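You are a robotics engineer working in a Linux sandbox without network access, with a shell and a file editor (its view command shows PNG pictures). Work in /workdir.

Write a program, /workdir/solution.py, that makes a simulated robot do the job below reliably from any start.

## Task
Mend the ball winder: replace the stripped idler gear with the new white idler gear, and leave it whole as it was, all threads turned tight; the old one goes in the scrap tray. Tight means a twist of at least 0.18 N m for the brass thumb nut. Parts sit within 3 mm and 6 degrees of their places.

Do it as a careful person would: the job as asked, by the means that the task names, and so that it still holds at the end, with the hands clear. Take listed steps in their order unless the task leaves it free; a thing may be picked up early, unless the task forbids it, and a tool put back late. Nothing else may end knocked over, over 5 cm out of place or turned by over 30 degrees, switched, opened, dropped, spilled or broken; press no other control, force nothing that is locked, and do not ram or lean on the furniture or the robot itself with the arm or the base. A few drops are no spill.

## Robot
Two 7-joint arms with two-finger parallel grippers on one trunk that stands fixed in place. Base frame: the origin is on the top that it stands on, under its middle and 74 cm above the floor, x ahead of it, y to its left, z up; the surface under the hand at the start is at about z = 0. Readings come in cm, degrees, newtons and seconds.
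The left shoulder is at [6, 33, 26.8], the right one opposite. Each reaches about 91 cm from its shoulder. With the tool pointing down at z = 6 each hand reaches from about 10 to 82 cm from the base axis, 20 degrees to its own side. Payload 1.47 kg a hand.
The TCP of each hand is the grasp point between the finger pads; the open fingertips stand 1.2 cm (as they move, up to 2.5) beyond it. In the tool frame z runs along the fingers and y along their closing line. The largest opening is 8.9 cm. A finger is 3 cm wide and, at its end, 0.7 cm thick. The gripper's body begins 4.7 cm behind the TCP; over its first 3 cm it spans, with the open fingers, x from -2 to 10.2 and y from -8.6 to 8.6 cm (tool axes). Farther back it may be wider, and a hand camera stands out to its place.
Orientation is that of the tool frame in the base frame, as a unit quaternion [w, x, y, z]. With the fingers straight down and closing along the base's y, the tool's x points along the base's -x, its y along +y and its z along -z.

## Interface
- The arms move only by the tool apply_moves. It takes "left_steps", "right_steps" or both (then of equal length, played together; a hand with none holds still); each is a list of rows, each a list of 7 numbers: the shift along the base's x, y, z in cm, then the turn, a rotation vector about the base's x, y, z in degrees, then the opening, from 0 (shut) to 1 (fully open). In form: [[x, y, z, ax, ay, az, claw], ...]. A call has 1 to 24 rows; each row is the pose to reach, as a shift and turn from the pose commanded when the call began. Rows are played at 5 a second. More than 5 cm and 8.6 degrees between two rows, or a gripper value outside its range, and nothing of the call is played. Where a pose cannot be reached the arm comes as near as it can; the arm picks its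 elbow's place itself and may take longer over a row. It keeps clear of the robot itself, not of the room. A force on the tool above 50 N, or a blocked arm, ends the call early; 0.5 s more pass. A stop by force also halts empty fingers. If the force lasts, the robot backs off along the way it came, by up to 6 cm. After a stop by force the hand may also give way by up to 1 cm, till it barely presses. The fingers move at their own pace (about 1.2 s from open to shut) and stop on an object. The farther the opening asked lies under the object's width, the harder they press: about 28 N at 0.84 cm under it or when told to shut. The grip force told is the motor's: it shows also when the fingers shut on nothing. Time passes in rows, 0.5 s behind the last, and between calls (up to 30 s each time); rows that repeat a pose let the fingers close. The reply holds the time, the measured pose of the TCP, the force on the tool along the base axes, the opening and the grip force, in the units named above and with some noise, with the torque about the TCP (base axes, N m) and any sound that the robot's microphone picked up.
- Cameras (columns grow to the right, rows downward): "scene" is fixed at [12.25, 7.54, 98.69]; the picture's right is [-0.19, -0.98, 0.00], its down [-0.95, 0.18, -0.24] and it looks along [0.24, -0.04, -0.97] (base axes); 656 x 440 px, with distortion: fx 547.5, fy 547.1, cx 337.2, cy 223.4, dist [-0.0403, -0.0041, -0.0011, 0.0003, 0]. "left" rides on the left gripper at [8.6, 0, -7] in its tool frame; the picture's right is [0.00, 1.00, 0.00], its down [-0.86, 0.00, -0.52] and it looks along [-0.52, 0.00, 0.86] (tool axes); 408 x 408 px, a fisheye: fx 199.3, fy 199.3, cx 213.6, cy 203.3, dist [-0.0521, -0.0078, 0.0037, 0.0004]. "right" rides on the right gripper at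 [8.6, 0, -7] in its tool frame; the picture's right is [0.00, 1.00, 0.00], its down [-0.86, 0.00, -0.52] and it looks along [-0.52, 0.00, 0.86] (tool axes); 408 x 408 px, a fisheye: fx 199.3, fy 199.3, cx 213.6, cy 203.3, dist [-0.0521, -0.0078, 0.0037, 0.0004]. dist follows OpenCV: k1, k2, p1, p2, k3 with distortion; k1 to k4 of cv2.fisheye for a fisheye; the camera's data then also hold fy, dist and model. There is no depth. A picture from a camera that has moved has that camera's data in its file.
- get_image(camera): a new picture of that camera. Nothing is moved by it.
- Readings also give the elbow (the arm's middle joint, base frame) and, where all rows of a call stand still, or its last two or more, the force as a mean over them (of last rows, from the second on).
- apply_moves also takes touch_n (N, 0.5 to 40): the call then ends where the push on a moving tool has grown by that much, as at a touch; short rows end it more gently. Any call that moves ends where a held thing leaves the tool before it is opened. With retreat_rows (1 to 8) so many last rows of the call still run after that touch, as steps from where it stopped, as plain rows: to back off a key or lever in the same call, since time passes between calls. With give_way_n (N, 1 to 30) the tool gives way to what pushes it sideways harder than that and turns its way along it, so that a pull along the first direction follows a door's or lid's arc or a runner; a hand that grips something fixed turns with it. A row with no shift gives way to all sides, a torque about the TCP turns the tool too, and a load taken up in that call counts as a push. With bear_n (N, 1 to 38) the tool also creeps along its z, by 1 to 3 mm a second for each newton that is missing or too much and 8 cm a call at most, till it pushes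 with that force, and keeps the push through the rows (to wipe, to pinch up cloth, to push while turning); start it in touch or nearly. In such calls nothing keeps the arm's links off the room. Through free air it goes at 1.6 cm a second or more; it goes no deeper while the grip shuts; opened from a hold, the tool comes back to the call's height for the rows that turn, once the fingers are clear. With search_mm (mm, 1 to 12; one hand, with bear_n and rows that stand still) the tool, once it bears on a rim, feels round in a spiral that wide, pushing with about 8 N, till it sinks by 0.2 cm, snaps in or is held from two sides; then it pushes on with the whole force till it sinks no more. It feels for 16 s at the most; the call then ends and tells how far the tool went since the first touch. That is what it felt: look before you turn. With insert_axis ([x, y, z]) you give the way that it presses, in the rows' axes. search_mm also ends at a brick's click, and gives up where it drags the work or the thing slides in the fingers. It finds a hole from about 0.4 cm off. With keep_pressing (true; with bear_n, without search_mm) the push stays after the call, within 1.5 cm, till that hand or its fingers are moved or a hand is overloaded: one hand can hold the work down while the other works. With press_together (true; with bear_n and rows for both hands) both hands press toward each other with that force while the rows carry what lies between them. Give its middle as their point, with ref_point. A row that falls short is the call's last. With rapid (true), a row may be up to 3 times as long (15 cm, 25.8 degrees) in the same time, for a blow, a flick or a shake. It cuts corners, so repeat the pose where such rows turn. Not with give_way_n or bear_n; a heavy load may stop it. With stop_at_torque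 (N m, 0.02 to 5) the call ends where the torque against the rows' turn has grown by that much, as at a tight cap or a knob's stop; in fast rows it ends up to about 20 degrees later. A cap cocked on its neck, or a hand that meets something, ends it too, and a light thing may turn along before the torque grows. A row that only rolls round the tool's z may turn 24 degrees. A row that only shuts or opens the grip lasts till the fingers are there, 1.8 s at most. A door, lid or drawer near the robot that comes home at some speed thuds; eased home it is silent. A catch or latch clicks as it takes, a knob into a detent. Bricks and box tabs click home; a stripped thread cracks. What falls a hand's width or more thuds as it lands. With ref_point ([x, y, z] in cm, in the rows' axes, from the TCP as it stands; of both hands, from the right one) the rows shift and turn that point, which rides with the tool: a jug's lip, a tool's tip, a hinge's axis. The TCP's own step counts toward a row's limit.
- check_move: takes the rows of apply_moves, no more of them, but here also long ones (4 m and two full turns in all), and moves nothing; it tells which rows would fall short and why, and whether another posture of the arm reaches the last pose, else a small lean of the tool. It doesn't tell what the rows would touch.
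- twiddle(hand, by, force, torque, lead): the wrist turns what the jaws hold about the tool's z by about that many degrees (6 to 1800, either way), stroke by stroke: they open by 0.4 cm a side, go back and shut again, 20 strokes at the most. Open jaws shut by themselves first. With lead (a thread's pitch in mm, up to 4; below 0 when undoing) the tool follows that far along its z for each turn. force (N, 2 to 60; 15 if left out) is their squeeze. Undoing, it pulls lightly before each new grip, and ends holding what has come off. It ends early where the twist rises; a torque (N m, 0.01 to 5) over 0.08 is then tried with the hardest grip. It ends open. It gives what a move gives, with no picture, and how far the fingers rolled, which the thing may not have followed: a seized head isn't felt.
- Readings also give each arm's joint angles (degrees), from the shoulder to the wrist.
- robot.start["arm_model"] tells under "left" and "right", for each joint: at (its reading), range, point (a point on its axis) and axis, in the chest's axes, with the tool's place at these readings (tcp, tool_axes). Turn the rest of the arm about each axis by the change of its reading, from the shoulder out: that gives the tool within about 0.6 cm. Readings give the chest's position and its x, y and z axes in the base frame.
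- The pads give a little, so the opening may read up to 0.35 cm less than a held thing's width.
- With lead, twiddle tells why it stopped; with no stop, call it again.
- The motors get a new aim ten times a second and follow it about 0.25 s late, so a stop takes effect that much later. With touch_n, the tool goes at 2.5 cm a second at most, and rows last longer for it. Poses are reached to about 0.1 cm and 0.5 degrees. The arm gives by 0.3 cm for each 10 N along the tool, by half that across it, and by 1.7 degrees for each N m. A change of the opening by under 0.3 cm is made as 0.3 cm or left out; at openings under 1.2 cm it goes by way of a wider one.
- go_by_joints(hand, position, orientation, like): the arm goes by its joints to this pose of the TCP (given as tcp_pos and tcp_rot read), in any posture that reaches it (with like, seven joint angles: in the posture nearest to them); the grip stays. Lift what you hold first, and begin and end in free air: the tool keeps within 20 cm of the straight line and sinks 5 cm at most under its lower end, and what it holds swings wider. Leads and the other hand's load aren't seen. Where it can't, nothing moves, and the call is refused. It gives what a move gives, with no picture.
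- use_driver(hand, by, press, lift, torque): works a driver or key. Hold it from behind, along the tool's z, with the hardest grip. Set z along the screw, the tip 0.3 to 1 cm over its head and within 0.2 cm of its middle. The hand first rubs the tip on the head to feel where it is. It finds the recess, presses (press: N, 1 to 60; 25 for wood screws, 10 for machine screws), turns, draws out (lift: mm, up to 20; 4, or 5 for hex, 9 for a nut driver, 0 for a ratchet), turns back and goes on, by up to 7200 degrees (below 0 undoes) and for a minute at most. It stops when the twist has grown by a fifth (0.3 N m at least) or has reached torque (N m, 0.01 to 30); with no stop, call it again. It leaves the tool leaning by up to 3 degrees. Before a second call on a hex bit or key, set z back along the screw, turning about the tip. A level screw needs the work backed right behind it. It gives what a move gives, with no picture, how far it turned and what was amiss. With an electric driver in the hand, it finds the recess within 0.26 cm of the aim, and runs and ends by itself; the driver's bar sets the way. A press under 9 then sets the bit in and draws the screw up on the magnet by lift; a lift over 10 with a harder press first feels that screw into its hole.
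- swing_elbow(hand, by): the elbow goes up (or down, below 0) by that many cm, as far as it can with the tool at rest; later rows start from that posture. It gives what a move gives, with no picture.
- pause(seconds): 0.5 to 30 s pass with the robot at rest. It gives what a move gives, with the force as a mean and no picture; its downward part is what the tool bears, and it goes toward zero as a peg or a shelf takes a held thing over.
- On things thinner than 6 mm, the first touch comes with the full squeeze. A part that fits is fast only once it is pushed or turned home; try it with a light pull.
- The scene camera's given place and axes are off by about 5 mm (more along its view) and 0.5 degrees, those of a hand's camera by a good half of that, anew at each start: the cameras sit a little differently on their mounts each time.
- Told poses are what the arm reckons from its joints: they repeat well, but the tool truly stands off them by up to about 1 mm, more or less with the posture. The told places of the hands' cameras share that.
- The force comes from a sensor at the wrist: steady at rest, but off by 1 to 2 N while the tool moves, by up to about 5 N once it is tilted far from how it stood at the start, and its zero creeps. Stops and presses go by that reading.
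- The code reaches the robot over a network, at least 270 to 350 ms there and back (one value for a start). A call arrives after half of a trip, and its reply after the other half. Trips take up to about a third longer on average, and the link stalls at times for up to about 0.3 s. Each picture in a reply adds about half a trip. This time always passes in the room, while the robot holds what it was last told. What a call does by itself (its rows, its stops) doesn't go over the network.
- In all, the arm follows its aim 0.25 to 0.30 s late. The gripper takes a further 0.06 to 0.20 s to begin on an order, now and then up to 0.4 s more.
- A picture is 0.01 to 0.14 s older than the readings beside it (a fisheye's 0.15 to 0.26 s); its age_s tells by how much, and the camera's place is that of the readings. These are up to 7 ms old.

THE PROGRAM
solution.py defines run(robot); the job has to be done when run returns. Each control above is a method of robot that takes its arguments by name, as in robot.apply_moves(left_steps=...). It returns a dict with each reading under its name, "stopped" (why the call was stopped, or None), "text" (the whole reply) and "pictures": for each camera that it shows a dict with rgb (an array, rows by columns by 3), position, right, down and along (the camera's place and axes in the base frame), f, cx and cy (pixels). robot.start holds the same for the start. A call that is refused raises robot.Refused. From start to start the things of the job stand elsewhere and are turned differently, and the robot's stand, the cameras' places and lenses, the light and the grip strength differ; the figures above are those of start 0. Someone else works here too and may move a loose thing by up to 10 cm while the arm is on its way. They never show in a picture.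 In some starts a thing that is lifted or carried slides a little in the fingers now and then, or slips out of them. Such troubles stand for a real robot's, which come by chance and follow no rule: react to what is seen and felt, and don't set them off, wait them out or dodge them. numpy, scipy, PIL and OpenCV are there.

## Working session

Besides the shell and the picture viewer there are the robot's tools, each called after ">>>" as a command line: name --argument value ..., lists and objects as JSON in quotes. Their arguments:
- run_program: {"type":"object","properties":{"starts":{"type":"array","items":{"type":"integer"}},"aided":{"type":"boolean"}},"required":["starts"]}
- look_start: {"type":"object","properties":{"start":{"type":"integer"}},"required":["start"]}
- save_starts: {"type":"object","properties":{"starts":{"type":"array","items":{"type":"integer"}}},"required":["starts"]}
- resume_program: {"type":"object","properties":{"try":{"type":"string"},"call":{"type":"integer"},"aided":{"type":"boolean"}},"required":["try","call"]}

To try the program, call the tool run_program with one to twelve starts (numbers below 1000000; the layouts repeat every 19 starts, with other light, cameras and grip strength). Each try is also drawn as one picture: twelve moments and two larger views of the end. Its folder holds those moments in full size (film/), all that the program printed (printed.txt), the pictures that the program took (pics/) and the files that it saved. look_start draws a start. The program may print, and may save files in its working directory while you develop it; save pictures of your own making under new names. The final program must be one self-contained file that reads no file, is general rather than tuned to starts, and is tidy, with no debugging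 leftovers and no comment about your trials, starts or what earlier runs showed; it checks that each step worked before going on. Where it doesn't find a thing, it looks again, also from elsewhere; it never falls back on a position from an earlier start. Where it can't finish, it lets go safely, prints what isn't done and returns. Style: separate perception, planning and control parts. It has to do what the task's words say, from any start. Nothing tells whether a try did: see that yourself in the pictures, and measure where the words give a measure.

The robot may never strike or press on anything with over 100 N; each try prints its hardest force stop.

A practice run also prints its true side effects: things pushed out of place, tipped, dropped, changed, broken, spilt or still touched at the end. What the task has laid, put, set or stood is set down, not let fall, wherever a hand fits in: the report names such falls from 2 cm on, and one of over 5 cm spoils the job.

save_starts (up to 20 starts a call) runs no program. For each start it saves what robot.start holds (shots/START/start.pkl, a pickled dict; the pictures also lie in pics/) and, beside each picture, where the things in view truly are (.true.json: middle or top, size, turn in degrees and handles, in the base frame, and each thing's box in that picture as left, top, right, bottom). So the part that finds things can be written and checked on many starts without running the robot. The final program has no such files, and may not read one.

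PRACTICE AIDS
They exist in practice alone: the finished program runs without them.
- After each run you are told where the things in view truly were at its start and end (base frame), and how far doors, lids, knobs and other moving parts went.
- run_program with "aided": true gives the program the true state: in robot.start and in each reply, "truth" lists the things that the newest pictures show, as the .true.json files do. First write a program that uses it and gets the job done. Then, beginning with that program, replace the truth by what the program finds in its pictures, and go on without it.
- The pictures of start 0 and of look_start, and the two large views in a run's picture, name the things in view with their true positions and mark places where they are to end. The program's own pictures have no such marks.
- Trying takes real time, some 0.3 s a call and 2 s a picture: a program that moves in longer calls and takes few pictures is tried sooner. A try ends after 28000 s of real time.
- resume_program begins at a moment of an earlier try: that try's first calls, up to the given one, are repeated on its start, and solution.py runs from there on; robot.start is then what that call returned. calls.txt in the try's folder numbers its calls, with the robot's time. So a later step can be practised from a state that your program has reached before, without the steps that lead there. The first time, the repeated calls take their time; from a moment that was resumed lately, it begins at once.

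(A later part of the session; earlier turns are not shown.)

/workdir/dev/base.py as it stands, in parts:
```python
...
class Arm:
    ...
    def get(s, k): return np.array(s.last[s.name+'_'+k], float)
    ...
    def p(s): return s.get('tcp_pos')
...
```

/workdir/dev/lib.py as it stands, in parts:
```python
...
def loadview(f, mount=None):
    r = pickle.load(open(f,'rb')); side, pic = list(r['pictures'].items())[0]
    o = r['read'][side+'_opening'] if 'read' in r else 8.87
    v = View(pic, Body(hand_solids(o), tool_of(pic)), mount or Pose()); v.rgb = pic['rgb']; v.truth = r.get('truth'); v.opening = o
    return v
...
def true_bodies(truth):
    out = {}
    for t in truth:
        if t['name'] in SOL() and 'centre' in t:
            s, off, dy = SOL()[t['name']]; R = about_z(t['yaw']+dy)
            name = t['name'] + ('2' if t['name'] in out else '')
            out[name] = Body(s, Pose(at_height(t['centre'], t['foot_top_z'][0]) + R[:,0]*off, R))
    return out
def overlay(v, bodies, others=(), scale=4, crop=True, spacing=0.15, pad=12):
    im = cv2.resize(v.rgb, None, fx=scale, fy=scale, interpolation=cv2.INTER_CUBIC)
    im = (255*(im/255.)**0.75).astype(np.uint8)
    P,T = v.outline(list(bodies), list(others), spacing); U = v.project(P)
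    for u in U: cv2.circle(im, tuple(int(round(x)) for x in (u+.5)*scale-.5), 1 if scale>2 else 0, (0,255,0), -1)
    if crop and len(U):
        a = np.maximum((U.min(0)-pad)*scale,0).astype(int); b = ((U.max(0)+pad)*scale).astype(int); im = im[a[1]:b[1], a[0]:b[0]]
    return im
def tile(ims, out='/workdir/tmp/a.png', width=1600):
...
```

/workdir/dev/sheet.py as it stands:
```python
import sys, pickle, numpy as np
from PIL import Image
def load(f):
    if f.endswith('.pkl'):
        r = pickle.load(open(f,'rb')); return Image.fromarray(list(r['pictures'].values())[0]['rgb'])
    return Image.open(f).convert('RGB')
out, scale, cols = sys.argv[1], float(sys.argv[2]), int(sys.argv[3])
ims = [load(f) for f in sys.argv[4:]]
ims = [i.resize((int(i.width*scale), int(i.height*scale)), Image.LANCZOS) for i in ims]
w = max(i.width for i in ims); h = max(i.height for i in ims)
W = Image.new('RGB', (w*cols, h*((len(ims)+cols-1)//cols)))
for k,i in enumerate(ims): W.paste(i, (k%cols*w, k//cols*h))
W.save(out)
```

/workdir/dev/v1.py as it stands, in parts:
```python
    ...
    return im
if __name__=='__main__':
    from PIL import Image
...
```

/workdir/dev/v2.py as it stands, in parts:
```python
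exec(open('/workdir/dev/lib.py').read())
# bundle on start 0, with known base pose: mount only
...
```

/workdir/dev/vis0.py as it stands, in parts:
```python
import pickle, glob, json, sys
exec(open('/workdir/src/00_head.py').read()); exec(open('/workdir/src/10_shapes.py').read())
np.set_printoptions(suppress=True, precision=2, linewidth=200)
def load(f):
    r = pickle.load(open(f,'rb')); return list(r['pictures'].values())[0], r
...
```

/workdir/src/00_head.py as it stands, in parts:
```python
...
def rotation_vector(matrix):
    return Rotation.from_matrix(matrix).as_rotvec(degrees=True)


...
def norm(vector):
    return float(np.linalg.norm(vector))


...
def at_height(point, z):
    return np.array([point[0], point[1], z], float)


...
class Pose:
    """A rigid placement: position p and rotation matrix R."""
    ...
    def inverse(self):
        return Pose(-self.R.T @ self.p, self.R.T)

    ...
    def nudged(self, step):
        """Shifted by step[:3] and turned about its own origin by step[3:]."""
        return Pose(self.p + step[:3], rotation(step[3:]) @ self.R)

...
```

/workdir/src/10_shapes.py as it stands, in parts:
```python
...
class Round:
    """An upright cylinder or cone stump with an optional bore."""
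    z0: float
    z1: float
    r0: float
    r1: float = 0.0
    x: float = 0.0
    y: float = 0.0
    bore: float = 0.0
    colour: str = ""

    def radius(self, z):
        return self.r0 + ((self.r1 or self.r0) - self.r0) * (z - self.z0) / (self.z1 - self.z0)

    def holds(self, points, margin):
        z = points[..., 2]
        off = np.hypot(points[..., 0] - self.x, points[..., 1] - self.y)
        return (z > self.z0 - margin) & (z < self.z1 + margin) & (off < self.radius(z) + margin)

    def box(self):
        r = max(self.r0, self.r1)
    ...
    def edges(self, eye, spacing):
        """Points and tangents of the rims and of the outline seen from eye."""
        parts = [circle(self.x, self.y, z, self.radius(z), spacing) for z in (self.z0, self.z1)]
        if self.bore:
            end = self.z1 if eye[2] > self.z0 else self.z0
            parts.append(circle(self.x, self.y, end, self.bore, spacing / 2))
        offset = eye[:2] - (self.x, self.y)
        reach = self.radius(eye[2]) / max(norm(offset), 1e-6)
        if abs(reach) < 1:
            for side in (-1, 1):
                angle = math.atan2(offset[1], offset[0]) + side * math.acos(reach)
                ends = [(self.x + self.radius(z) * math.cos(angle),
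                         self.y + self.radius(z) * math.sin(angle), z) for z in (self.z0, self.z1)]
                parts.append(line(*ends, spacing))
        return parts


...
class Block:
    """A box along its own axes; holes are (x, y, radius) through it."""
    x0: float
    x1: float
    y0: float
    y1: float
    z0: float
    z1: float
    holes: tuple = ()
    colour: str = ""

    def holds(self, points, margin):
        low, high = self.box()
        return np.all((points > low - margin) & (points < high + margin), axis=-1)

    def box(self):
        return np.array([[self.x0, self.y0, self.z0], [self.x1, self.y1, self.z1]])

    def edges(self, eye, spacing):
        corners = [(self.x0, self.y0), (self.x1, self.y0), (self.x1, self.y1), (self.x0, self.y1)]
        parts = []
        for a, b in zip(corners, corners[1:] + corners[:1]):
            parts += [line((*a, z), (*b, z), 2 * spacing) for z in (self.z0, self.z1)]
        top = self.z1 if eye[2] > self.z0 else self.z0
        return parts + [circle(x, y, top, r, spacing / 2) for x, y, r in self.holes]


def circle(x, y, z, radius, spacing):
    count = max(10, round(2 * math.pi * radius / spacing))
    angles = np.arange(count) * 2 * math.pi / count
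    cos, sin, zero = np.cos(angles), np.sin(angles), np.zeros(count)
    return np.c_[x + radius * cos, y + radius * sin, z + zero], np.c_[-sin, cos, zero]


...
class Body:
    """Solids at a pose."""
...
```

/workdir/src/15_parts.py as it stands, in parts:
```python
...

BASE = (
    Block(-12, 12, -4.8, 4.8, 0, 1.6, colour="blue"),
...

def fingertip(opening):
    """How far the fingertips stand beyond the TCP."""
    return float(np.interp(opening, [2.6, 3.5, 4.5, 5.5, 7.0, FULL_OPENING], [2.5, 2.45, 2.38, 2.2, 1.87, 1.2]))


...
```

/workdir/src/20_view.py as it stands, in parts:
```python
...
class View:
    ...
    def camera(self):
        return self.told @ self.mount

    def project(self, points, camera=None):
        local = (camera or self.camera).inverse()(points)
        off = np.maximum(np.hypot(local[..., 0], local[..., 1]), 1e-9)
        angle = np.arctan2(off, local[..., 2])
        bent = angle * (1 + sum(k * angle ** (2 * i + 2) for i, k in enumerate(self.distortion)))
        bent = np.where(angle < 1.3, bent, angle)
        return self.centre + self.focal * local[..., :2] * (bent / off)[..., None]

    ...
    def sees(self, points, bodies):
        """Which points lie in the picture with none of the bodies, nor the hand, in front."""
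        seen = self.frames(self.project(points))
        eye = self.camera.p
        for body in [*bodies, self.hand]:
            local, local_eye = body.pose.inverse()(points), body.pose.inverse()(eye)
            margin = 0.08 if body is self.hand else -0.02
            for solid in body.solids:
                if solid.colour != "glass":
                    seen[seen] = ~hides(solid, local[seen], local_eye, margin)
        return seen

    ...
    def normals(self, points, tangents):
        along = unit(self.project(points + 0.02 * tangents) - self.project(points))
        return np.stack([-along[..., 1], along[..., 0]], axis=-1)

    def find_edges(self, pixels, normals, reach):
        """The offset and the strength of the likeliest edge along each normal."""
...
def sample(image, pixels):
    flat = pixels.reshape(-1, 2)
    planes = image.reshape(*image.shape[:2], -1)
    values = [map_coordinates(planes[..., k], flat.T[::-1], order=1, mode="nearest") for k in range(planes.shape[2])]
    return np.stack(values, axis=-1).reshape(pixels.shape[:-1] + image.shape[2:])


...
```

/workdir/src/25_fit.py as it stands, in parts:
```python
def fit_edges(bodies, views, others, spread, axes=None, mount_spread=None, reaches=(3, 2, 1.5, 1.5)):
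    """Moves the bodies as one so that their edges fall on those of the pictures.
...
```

View /workdir/tmp/a.png

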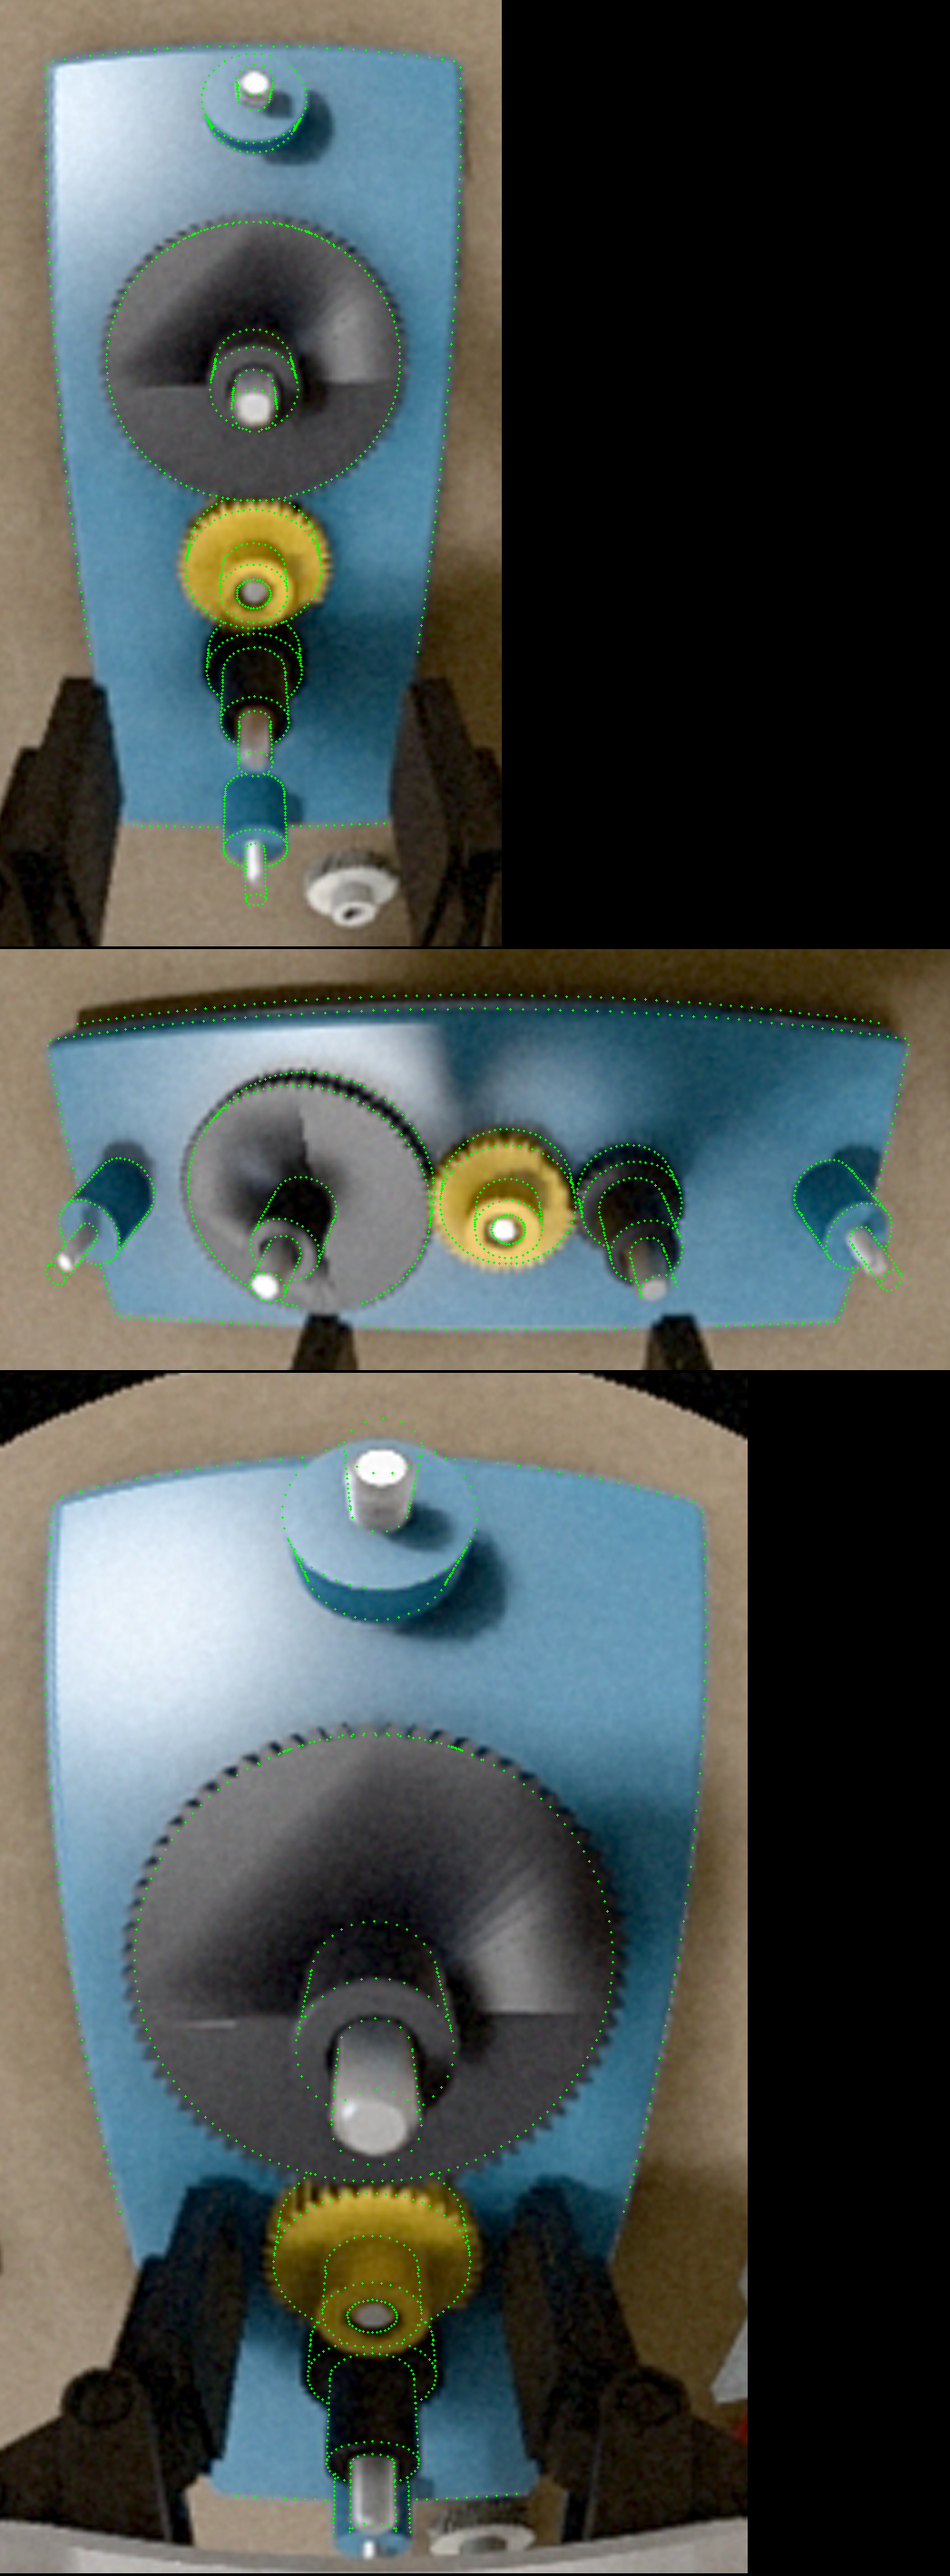

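```bash
cd /workdir; cat > dev/dims.py <<'E'
exec(open('/workdir/dev/lib.py').read())
D = dict(bl=11.95,bw=4.75,bh=1.55,bz=0.0,pr=1.0,ph=4.1,sr=0.3,sh=5.9,g0=1.7,g1=2.7,gr=3.35,hr=0.85,hh=4.8,xr=0.4,xh=6.2,qr=1.33,ir=0.35,ih=3.6,
  nr=1.3,nh=1.6,nb=0.35, cl=11.8,cw=2.7,c0=1.2,c1=1.6,ch=0.35,cH=1.0, kr=1.6,kh=2.5,kl=4.4,kw=0.7,k0=1.9,k1=2.5,kx=3.5,kk=0.8,kt=4.8,
  er=1.05,e0=1.5,e1=1.8,ef=2.9,eb=1.85,et=1.65,eh=8.7, wr=1.75,w1=1.0,wh=0.8,w2=2.1,wb=0.4, tl=6,tw=4.5,th=2.0)
if os.path.exists('tmp/dims.json'): D.update(json.load(open('tmp/dims.json'))); 
def build(name, D):
    d = type('d',(),D)
    if 'base' in name: return (Block(-d.bl,d.bl,-d.bw,d.bw,d.bz,d.bh),)+tuple(s for x in (10.2,-10.2) for s in (Round(d.bh,d.ph,d.pr,x=x),Round(d.ph,d.sh,d.sr,x=x)))+tuple(
        s for x,r in ((4.2,d.gr),(-4.2,d.qr)) for s in (Round(d.g0,d.g1,r,x=x),Round(d.g1,d.hh,d.hr,x=x),Round(d.hh,d.xh,d.xr,x=x)))+(Round(d.bh,d.ih,d.ir,x=-1.0),)
    if 'nut' in name: return (Round(0,d.nh,d.nr,bore=d.nb),)
    if 'cover' in name: return (Block(-d.cl,d.cl,-d.cw,d.cw,d.c0,d.c1,colour='glass',holes=((-10.2,0,d.ch),(-4.2,0,d.cH),(4.2,0,d.cH),(10.2,0,d.ch))),)
    if 'crank' in name: return (Round(0,d.kh,d.kr),Block(-d.kl,-1.4,-d.kw,d.kw,d.k0,d.k1),Round(d.k1,d.kt,d.kk,x=-d.kx))
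    if 'cone' in name: return (Round(0,d.e0,d.er),Round(d.e0,d.e1,d.ef),Round(d.e1,d.eh,d.eb,d.et))
    if 'gear' in name: return (Round(0,d.w1,d.wr),Round(d.w1,d.w2,d.wh,bore=d.wb))
    if 'tray' in name: return (Block(-d.tl,d.tl,-d.tw,d.tw,0,d.th),)
keys = list(D); own = {n:[k for k in keys if build(n,D)!=build(n,{**D,k:D[k]+1})] for n in ['base','nut','cover','crank','cone','gear','tray']}
groups = {'0': [f for d in ['004','007','008','009','011'] for f in glob.glob(f'runs/{d}_start0/*.pkl')], 'L': glob.glob('runs/002_start0/*.pkl')}
for d in ['012_start17','012_start18']+[f'013_start{k}' for k in (1,3,5,12,15)]: groups[d] = glob.glob(f'runs/{d}/*.pkl')
views = {g:[loadview(f) for f in sorted(fs)] for g,fs in groups.items()}
M = pickle.load(open('tmp/mounts.pkl','rb')) if os.path.exists('tmp/mounts.pkl') else {}
for g in groups:
    if g in M: continue
    vs = [v for v,f in zip(views[g],sorted(groups[g])) if os.path.basename(f)[:2] in ('s0','s1','s2','c0','g0','g1','a0','a1','a3','a6','a7') and (g!='0' or 'g' in os.path.basename(f)[0])]
    tb = true_bodies(vs[0].truth); tb = [tb[k] for k in tb if 'white' not in k and 'tray' not in k]; tb.sort(key=lambda b: b.solids is not BASE)
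    fit_edges(tb, vs, [], [0.01,0.01,0,0,0,0], mount_spread=[.3,.3,.3,.4,.4,.4], reaches=(7,6,5,4,3,2,1.5))
    M[g] = np.r_[vs[0].mount.p, rotation_vector(vs[0].mount.R)]
if __name__=='__main__':
  G = list(groups); n = len(keys)+6*len(G); nuis = {}
  for it,reach in enumerate(eval(sys.argv[1])):
    H = np.zeros((n,n)); b = np.zeros(n); back=[]
    for gi,g in enumerate(G):
        for vi,v in enumerate(views[g]):
            v.mount = Pose().nudged(M[g]); tb = true_bodies(v.truth)
            tilt = {t['name']:t.get('tilt',0) for t in v.truth}
            bs = {k: Body(build(k,D), B.pose.nudged(nuis.get((g,vi,k),np.zeros(6)))) for k,B in tb.items()}
            for k,B in bs.items():
                if tilt.get(k,0)>0.5: continue
                P,T = B.edges(v.camera.p,0.25); s = v.sees(P, list(bs.values()))
                if s.sum()<10 or norm(B.pose.p-v.camera.p)>30: continue
                U,N = v.project(P[s]), v.normals(P[s],T[s]); off,st = v.find_edges(U,N,reach)
                w = st**2/(st**2+100)/(1+(off/(reach/2.5))**2)**2
                cols=[];idx=[]
                for kk in own[[x for x in own if x in k][0]]:
                    P2,_ = Body(build(k,{**D,kk:D[kk]+1e-5}),B.pose).edges(v.camera.p,0.25)
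                    if len(P2)!=len(P): continue
                    cols.append(((v.project(P2[s])-U)*N).sum(1)/1e-5); idx.append(keys.index(kk))
                for j in range(6):
                    cols.append(((v.project(P[s], v.told@Pose().nudged(M[g]+1e-4*np.eye(6)[j]))-U)*N).sum(1)/1e-4); idx.append(len(keys)+6*gi+j)
                J = np.array(cols).T
                K = np.array([((v.project((B.pose.nudged(1e-4*np.eye(6)[j])@B.pose.inverse())(P[s]))-U)*N).sum(1)/1e-4 for j in (0,1,2,5)]).T
                pr = np.array([.03,.03,.02,.3 if 'crank' in k or 'tray' in k else .15])**-2*4; z = nuis.get((g,vi,k),np.zeros(6))[[0,1,2,5]]
                A = np.linalg.inv((K.T*w)@K+np.diag(pr)); C=(J.T*w)@K; r = K.T@(w*off)-pr*z
                H[np.ix_(idx,idx)] += (J.T*w)@J - C@A@C.T; b[idx] += J.T@(w*off) - C@A@r
                back.append(((g,vi,k),idx,A,C,r))
    H += np.diag([100.]*len(keys)+[10.]*(6*len(G))); x = np.linalg.solve(H,b)
    for i,k in enumerate(keys): D[k]+=x[i]
    for gi,g in enumerate(G): M[g]=M[g]+x[len(keys)+6*gi:][:6]
    for key,idx,A,C,r in back:
        z = nuis.get(key,np.zeros(6)); z[[0,1,2,5]] += A@(r-C.T@x[idx]); nuis[key]=z
    print(it, np.abs(x[:len(keys)]).max())
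  print({k:round(float(v),2) for k,v in D.items()})
  for g in G: print(g,M[g])
  json.dump(D,open('tmp/dims.json','w')); pickle.dump(M,open('tmp/mounts.pkl','wb'))
E
time python3 dev/dims.py "(3,3,2.5,2,2,2,1.5,1.5,1.5)"
```

```text
0 0.14480805703546706
1 0.09451269002941727
2 0.05580238997871825
3 0.043852966086800636
4 0.03739525535019766
5 0.029955828604810657
6 0.01699984664242526
7 0.014334001768050402
8 0.011403828132716799
{'bl': 11.91, 'bw': 4.73, 'bh': 1.54, 'bz': 0.34, 'pr': 1.02, 'ph': 3.87, 'sr': 0.25, 'sh': 5.74, 'g0': 1.7, 'g1': 2.61, 'gr': 3.43, 'hr': 0.88, 'hh': 4.68, 'xr': 0.34, 'xh': 6.02, 'qr': 1.46, 'ir': 0.26, 'ih': 3.6, 'nr': 1.26, 'nh': 1.52, 'nb': 0.35, 'cl': 11.8, 'cw': 2.7, 'c0': 1.01, 'c1': 1.51, 'ch': 0.33, 'cH': 0.97, 'kr': 1.57, 'kh': 2.31, 'kl': 4.35, 'kw': 0.7, 'k0': 1.76, 'k1': 2.19, 'kx': 3.6, 'kk': 0.71, 'kt': 4.51, 'er': 1.05, 'e0': 1.84, 'e1': 1.93, 'ef': 2.93, 'eb': 1.88, 'et': 1.56, 'eh': 8.47, 'wr': 1.81, 'w1': 0.91, 'wh': 0.87, 'w2': 2.01, 'wb': 0.37, 'tl': 5.97, 'tw': 4.44, 'th': 1.8}
0 [-0.    0.05 -0.24  0.25  0.65 -0.05]
L [-0.   -0.36 -0.21 -0.15  0.36 -0.25]
012_start17 [ 0.25  0.06 -0.16 -0.33  0.11  0.28]
012_start18 [ 0.28  0.02 -0.74  0.07  0.1   0.06]
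013_start1 [ 0.04 -0.08 -0.09  0.08  0.52  0.24]
013_start3 [-0.21 -0.07  0.31  0.2   0.21  0.24]
013_start5 [ 0.25  0.    0.42 -0.12  0.07  0.08]
013_start12 [ 0.25  0.01  0.53 -0.05  0.48 -0.16]
013_start15 [ 0.03  0.25 -0.53  0.13  0.06 -0.3 ]
real	2m21.094s
user	2m14.636s
sys	0m0.886s
```

```bash
cd /workdir; cat > dev/v3.py <<'E'
src=open('/workdir/dev/dims.py').read().split("groups = ")[0]; exec(src)
M = pickle.load(open('tmp/mounts.pkl','rb'))
ims=[]
for g,f,k,sc in [('L','002_start0/a5','cone',5),('L','002_start0/a5','crank',6),('L','002_start0/a4','cone',4),('L','002_start0/a4','crank',6),('L','002_start0/a4','nut',7),('0','008_start0/w1','crank',5),('0','011_start0/k5','crank',4),('0','004_start0/c0','cone',3),('0','008_start0/i3','white',5),('0','008_start0/i0','nut',6),('0','007_start0/n01','nut',6),('0','008_start0/w1','base',2),('0','008_start0/i3','tray',2)]:
    v=loadview(f'runs/{f}.pkl',Pose().nudged(M[g])); tb={n:Body(build(n,D),B.pose) for n,B in true_bodies(v.truth).items()}
    n=[n for n in tb if k in n and 'stripped' not in n]
    if n: ims.append(overlay(v,[tb[n[0]]],tb.values(),scale=sc,spacing=0.25,pad=8))
tile(ims)
for f in ['runs/013_start1/s0.pkl','runs/013_start3/s0.pkl','runs/012_start18/s0.pkl']: print({k:v for k,v in pickle.load(open(f,'rb'))['pictures']['right'].items() if k in ('f','fy','cx','cy','dist')})
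E
python3 dev/v3.py
```

```text
{'f': 199.3, 'cx': 213.6, 'cy': 203.3, 'fy': 199.3, 'dist': array([-0.05, -0.01,  0.  ,  0.  ])}
{'f': 199.3, 'cx': 213.6, 'cy': 203.3, 'fy': 199.3, 'dist': array([-0.05, -0.01,  0.  ,  0.  ])}
{'f': 199.3, 'cx': 213.6, 'cy': 203.3, 'fy': 199.3, 'dist': array([-0.05, -0.01,  0.  ,  0.  ])}
```

View /workdir/tmp/a.png

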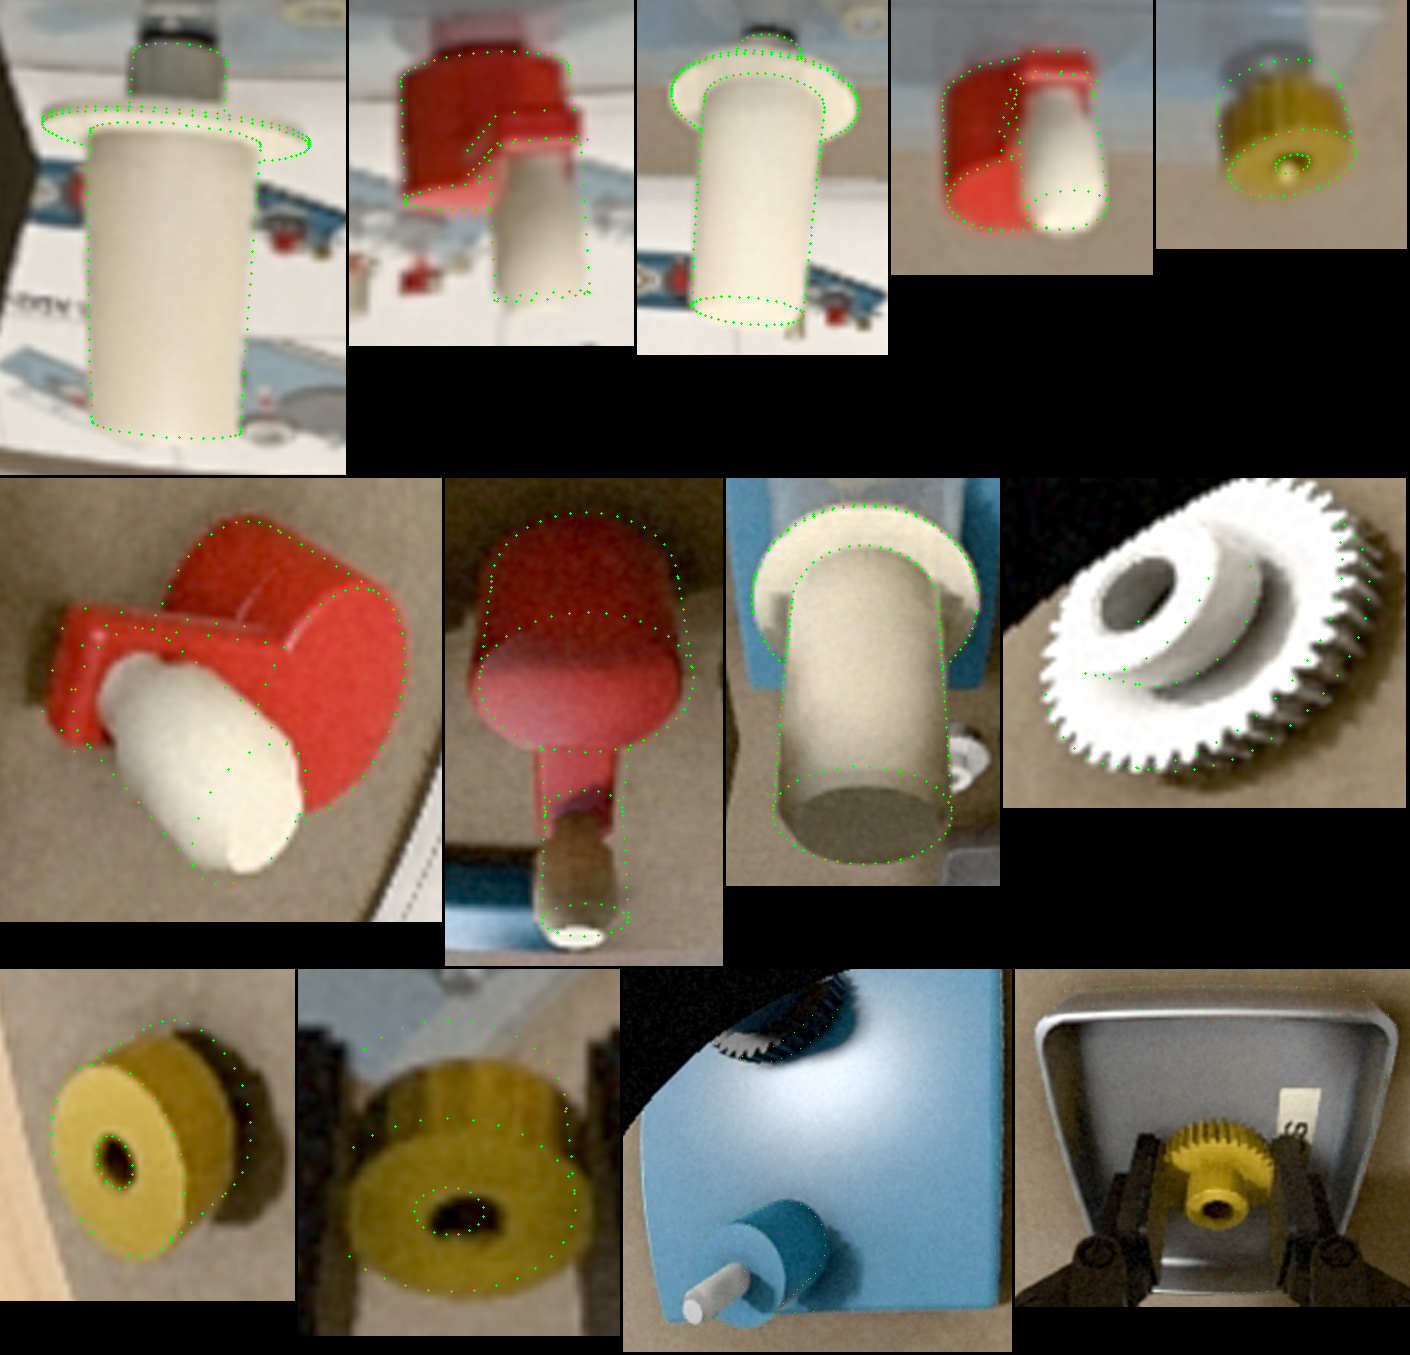

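```bash
cd /workdir; python3 - <<'E'
import re,json
s=open('src/10_shapes.py').read()
s=s.replace('''    """An upright cylinder or cone stump with an optional bore."""''','''    """An upright cylinder or cone stump; rims names the ends (0 and 1) that show an edge."""''')
s=s.replace('''    bore: float = 0.0
    colour: str = ""
''','''    bore: float = 0.0
    rims: tuple = (0, 1)
    colour: str = ""
    opaque: bool = True
''')
s=s.replace('''    holes: tuple = ()
    colour: str = ""
''','''    holes: tuple = ()
    colour: str = ""
    opaque: bool = True
''')
s=s.replace('''        parts = [circle(self.x, self.y, z, self.radius(z), spacing) for z in (self.z0, self.z1)]
''','''        ends = [(self.z0, self.z1)[end] for end in self.rims]
        parts = [circle(self.x, self.y, z, self.radius(z), spacing) for z in ends]
''')
open('src/10_shapes.py','w').write(s)
s=open('src/20_view.py').read().replace('if solid.colour != "glass":','if solid.opaque:'); open('src/20_view.py','w').write(s)
s=open('dev/dims.py').read()
s=s.replace("Round(0,d.nh,d.nr,bore=d.nb),)","Round(0,d.n0,d.nc),Round(d.n0,d.nh,d.nr,bore=d.nb),)").replace("nr=1.3,","n0=0.6,nc=0.7,e2=8.4,e3=1.35,k2=3.7,ka=0.45,kb=0.55,t0=1.7,kz=0,kq=1.55,nr=1.3,")
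s=s.replace("colour='glass'","opaque=False").replace("Round(d.k1,d.kt,d.kk,x=-d.kx)","Round(d.k1,d.k2,d.ka,d.kk,x=-d.kx,rims=(0,)),Round(d.k2,d.kt,d.kk,d.kb,x=-d.kx,rims=(1,))").replace("Round(0,d.kh,d.kr)","Round(d.kz,d.kh,d.kq,d.kr)")
s=s.replace("Round(d.e1,d.eh,d.eb,d.et)","Round(d.e1,d.e2,d.eb,d.et,rims=(0,)),Round(d.e2,d.eh,d.et,d.e3,rims=(1,))").replace("d.tw,0,d.th)","d.tw,d.t0,d.th,opaque=False)")
open('dev/dims.py','w').write(s)
D=json.load(open('tmp/dims.json')); D.update(nr=1.3,nh=1.6,eh=8.7,et=1.62,e0=1.7,e1=2.0,kk=0.8,kt=4.8,k1=2.3,kh=2.35,th=2.0,c1=1.6,ph=4.0); json.dump(D,open('tmp/dims.json','w'))
E
time python3 dev/dims.py "(2.5,2,2,2,1.5,1.5,1.5,1.5)"; python3 dev/v3.py >/dev/null
```

```text
0 0.05898621997467929
1 0.03227212006257914
2 0.030251822400909508
3 0.025887794638758184
4 0.015576891199065655
5 0.013732031814212267
6 0.012468993886620776
7 0.011090291118142082
{'bl': 11.9, 'bw': 4.73, 'bh': 1.58, 'bz': 0.37, 'pr': 1.01, 'ph': 3.9, 'sr': 0.22, 'sh': 5.7, 'g0': 1.74, 'g1': 2.63, 'gr': 3.44, 'hr': 0.89, 'hh': 4.72, 'xr': 0.35, 'xh': 6.04, 'qr': 1.47, 'ir': 0.26, 'ih': 3.64, 'n0': 0.47, 'nc': 0.78, 'e2': 8.4, 'e3': 1.31, 'k2': 3.78, 'ka': 0.42, 'kb': 0.49, 't0': 1.79, 'kz': 0.05, 'kq': 1.59, 'nr': 1.27, 'nh': 1.55, 'nb': 0.35, 'cl': 11.79, 'cw': 2.7, 'c0': 1.0, 'c1': 1.55, 'ch': 0.37, 'cH': 0.99, 'kr': 1.57, 'kh': 2.32, 'kl': 4.37, 'kw': 0.7, 'k0': 1.82, 'k1': 2.31, 'kx': 3.71, 'kk': 0.87, 'kt': 4.86, 'er': 1.04, 'e0': 1.89, 'e1': 1.99, 'ef': 2.92, 'eb': 1.88, 'et': 1.57, 'eh': 8.71, 'wr': 1.82, 'w1': 0.95, 'wh': 0.89, 'w2': 2.05, 'wb': 0.39, 'tl': 5.99, 'tw': 4.49, 'th': 1.97}
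0 [-0.05  0.07 -0.26  0.23  0.75 -0.02]
L [ 0.01 -0.37 -0.24 -0.21  0.36 -0.24]
012_start17 [ 0.31  0.03 -0.18 -0.41 -0.03  0.17]
012_start18 [ 0.27 -0.   -0.8  -0.06  0.07  0.1 ]
013_start1 [ 0.01 -0.12 -0.1  -0.    0.59  0.27]
013_start3 [-0.18 -0.07  0.28  0.17  0.16  0.17]
013_start5 [ 0.29  0.04  0.39 -0.16  0.01  0.04]
013_start12 [ 0.25  0.07  0.51  0.03  0.47 -0.15]
013_start15 [ 0.02  0.26 -0.56  0.13  0.09 -0.29]
real	2m12.510s
user	2m7.047s
sys	0m0.448s
```

View /workdir/tmp/a.png

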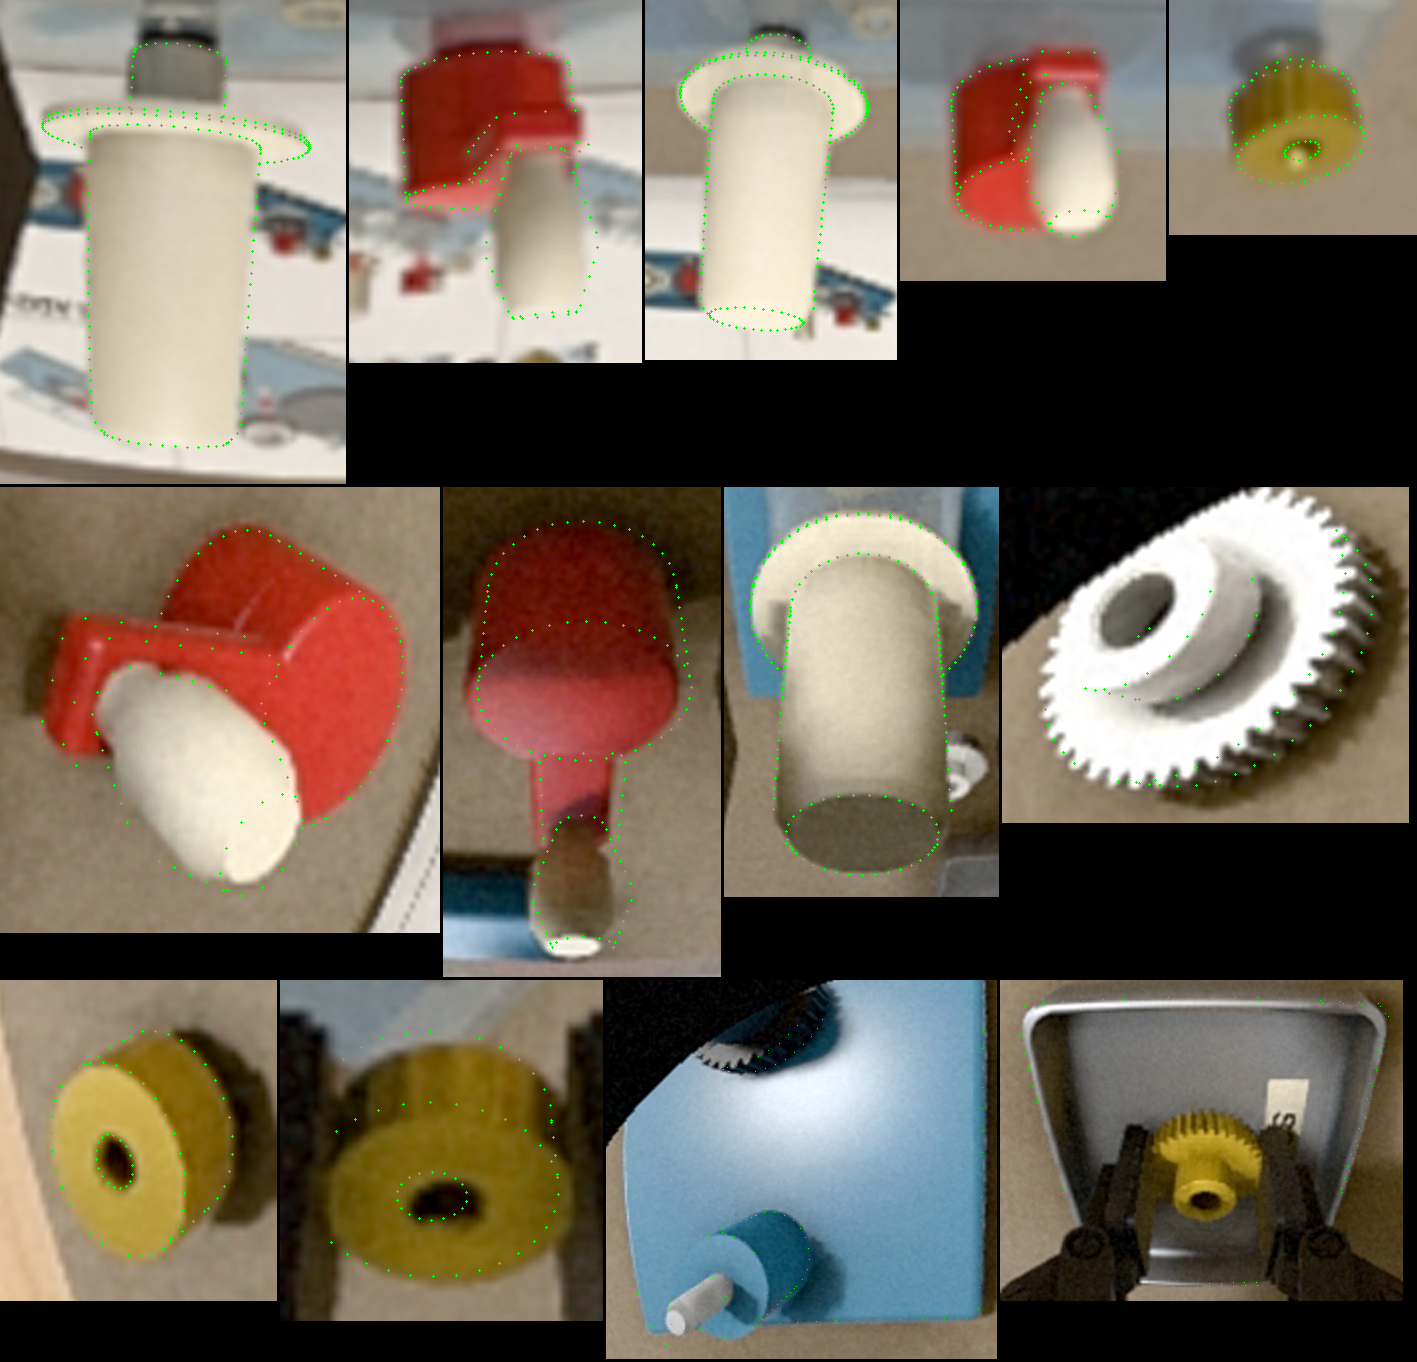

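```bash
cd /workdir; python3 - <<'E'
s=open('src/15_parts.py').read()
a=s.index('BASE = ('); b=s.index('def fingertip')
s=s[:a]+'''# Each shape has its origin in the middle of its foot. The base's x runs towards the crank.
STUD_X, SPINDLE_X, PIN_X = 10.2, 4.2, -1.0
BASE = (
    Block(-11.9, 11.9, -4.73, 4.73, 0.35, 1.58, colour="blue"),
    Round(1.74, 2.63, 3.44, x=SPINDLE_X), Round(1.74, 2.63, 1.47, x=-SPINDLE_X),
    Round(1.58, 3.64, 0.26, x=PIN_X),
    *(solid for side in (-1, 1) for solid in (
        Round(1.58, 3.92, 1.0, x=side * STUD_X, colour="blue"), Round(3.92, 5.72, 0.23, x=side * STUD_X),
        Round(2.63, 4.72, 0.89, x=side * SPINDLE_X), Round(4.72, 6.04, 0.35, x=side * SPINDLE_X))),
)
TRAY = (Block(-6, 6, -4.5, 4.5, 1.8, 1.97, colour="grey", opaque=False),)
NUT = (Round(0, 0.47, 0.78), Round(0.47, 1.55, 1.27, bore=0.35, colour="brass"))
COVER = (Block(-11.8, 11.8, -2.7, 2.7, 1.0, 1.55, colour="glass", opaque=False,
               holes=((-STUD_X, 0, 0.37), (-SPINDLE_X, 0, 1.0), (SPINDLE_X, 0, 1.0), (STUD_X, 0, 0.37))),)
CRANK = (Round(0, 2.32, 1.58, colour="red"), Block(-4.37, -1.4, -0.7, 0.7, 1.82, 2.32, colour="red"),
         Round(2.32, 3.8, 0.45, 0.85, x=-3.68, rims=(0,)), Round(3.8, 4.85, 0.85, 0.5, x=-3.68, rims=(1,)))
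CONE = (Round(0, 1.85, 1.04), Round(1.85, 2.0, 2.92, colour="cream"),
        Round(2.0, 8.4, 1.88, 1.57, rims=(0,), colour="cream"), Round(8.4, 8.7, 1.57, 1.31, rims=(1,)))


def gear_solids(colour):
    return Round(0, 0.95, 1.8, colour=colour), Round(0.95, 2.05, 0.89, bore=0.39, colour=colour)


'''+s[b:]
open('src/15_parts.py','w').write(s)
E
cat > dev/v4.py <<'E'
exec(open('/workdir/dev/lib.py').read())
M = pickle.load(open('tmp/mounts.pkl','rb'))
groups = {'0': [f for d in ['004','007','008','009','011'] for f in glob.glob(f'runs/{d}_start0/*.pkl')]}
for d in ['012_start17','012_start18']+[f'013_start{k}' for k in (1,3,5,12,15)]: groups[d] = glob.glob(f'runs/{d}/*.pkl')
rng=np.random.default_rng(0); C={}
for g,fs in groups.items():
    refs=[]
    for f in sorted(fs):
        v=loadview(f,Pose().nudged(M[g])); tb=true_bodies(v.truth)
        if 'ball winder base' not in tb: continue
        c=tb['ball winder base'].pose
        P=np.c_[rng.uniform(-13,19,500)+c.p[0],rng.uniform(-30,30,500)+c.p[1],np.full(500,.9)]
        P=P[v.sees(P,tb.values())]
        for b in tb.values(): P=P[~b.holds(at_height(P.T,0).T if 0 else np.c_[P[:,:2],np.full(len(P),b.pose.p[2]+(1.9 if b.solids is TRAY else 1.2))],1.5)]
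        col=sample(v.image,v.project(P)); ref=np.median(col,0); refs.append(ref)
        C.setdefault('board',[]).append(np.c_[col,np.tile(ref,(len(col),1))])
        for n,b in tb.items():
            for s in b.solids:
                if not s.colour: continue
                if s.colour=='glass' and b.pose.p[2]>1.5: continue
                if s.colour=='brass' and 'gear' in n and 'gear cover' in tb and tb['gear cover'].pose.p[2]>2: continue
                lo,hi=s.box(); Q=rng.uniform(lo,hi,(60,3)); Q=Q[s.holds(Q,0)]
                if s.colour in('blue',): Q=Q[np.abs(Q[:,1])>3.9]
                Q=b.pose(Q); Q=Q[v.sees(Q,[o for o in tb.values() if o is not b])]
                if len(Q): col=sample(v.image,v.project(Q)); C.setdefault(s.colour,[]).append(np.c_[col,np.tile(ref,(len(col),1))])
    print(g,np.min(refs,0),np.median(refs,0),np.max(refs,0))
C={k:np.concatenate(x) for k,x in C.items()}; pickle.dump(C,open('tmp/colours.pkl','wb'))
cols=dict(board=(140,90,40),blue=(0,100,255),grey=(130,130,130),brass=(255,220,0),glass=(0,255,255),red=(255,0,0),cream=(255,150,255),white=(255,255,255))
im=np.zeros((700,1500,3),np.uint8)
for k,x in C.items():
    x=x[rng.permutation(len(x))[:2500]]
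    l=np.log(x[:,:3]+8)-np.log(x[:,3:]+8); a=l[:,0]-l[:,1]; b=l[:,1]-l[:,2]; L=l.mean(1)
    for u,w in zip(350+a*250,450-b*300): cv2.circle(im,(int(u),int(w)),0,cols[k],-1)
    for u,w in zip(1100+L*300,450-b*300): cv2.circle(im,(int(u),int(w)),0,cols[k],-1)
    print(k,len(x),'a',np.percentile(a,[5,25,50,75,95]),'b',np.percentile(b,[5,25,50,75,95]),'L',np.percentile(L,[5,25,50,75,95]))
Image.fromarray(im).save('tmp/a.png')
E
python3 dev/v4.py; python3 dev/sheet.py tmp/b.png 0.55 7 $(for i in $(seq 0 18); do ls shots/$i/pics/*right.png; done)
```

```text
0 [116.69 100.16  75.84] [125.7  107.47  84.22] [143.19 123.36  98.6 ]
012_start17 [62.31 46.38 22.61] [90.61 71.9  46.48] [108.23  88.53  66.33]
012_start18 [90.56 69.3  46.87] [97.77 75.77 52.15] [107.12  82.88  58.98]
013_start1 [77.85 64.57 45.21] [98.61 81.05 56.54] [106.85  88.49  65.28]
013_start3 [90.36 72.42 47.24] [111.12  89.73  64.05] [123.28 100.84  74.76]
013_start5 [94.51 75.91 53.45] [109.63  88.62  64.17] [124.64 101.77  76.14]
013_start12 [87.46 61.63 38.32] [98.   71.33 47.28] [106.4   79.37  57.52]
013_start15 [81.67 67.6  45.17] [89.3  74.28 53.53] [105.64  89.56  69.48]
board 2500 a [-0.04 -0.01  0.    0.03  0.12] b [-0.1  -0.03  0.    0.07  0.54] L [-1.03 -0.21 -0.    0.05  0.17]
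white 2500 a [-0.2  -0.16 -0.14 -0.11 -0.03] b [-0.31 -0.24 -0.21 -0.15  0.  ] L [-1.09 -0.22  0.23  0.56  0.85]
brass 2500 a [-0.12 -0.    0.05  0.09  0.18] b [-0.1   0.39  0.86  1.23  1.68] L [-1.1  -0.61 -0.16  0.44  0.91]
red 2500 a [-0.08  0.45  0.85  1.21  1.51] b [-0.35 -0.23 -0.1   0.06  0.31] L [-1.55 -0.83 -0.29  0.08  0.58]
cream 2500 a [-0.16 -0.12 -0.1  -0.08 -0.05] b [-0.23 -0.13 -0.07 -0.02  0.11] L [-0.35  0.03  0.32  0.6   0.83]
blue 1193 a [-1.3  -0.91 -0.64 -0.34 -0.21] b [-0.63 -0.53 -0.46 -0.38 -0.27] L [-1.13 -0.4   0.    0.21  0.64]
grey 2500 a [-0.21 -0.17 -0.15 -0.12 -0.05] b [-0.42 -0.29 -0.24 -0.19 -0.06] L [-1.03 -0.54 -0.26 -0.06  0.27]
glass 562 a [-0.2  -0.17 -0.16 -0.15 -0.09] b [-0.21 -0.19 -0.18 -0.17 -0.11] L [-0.13 -0.02  0.08  0.13  0.17]
```

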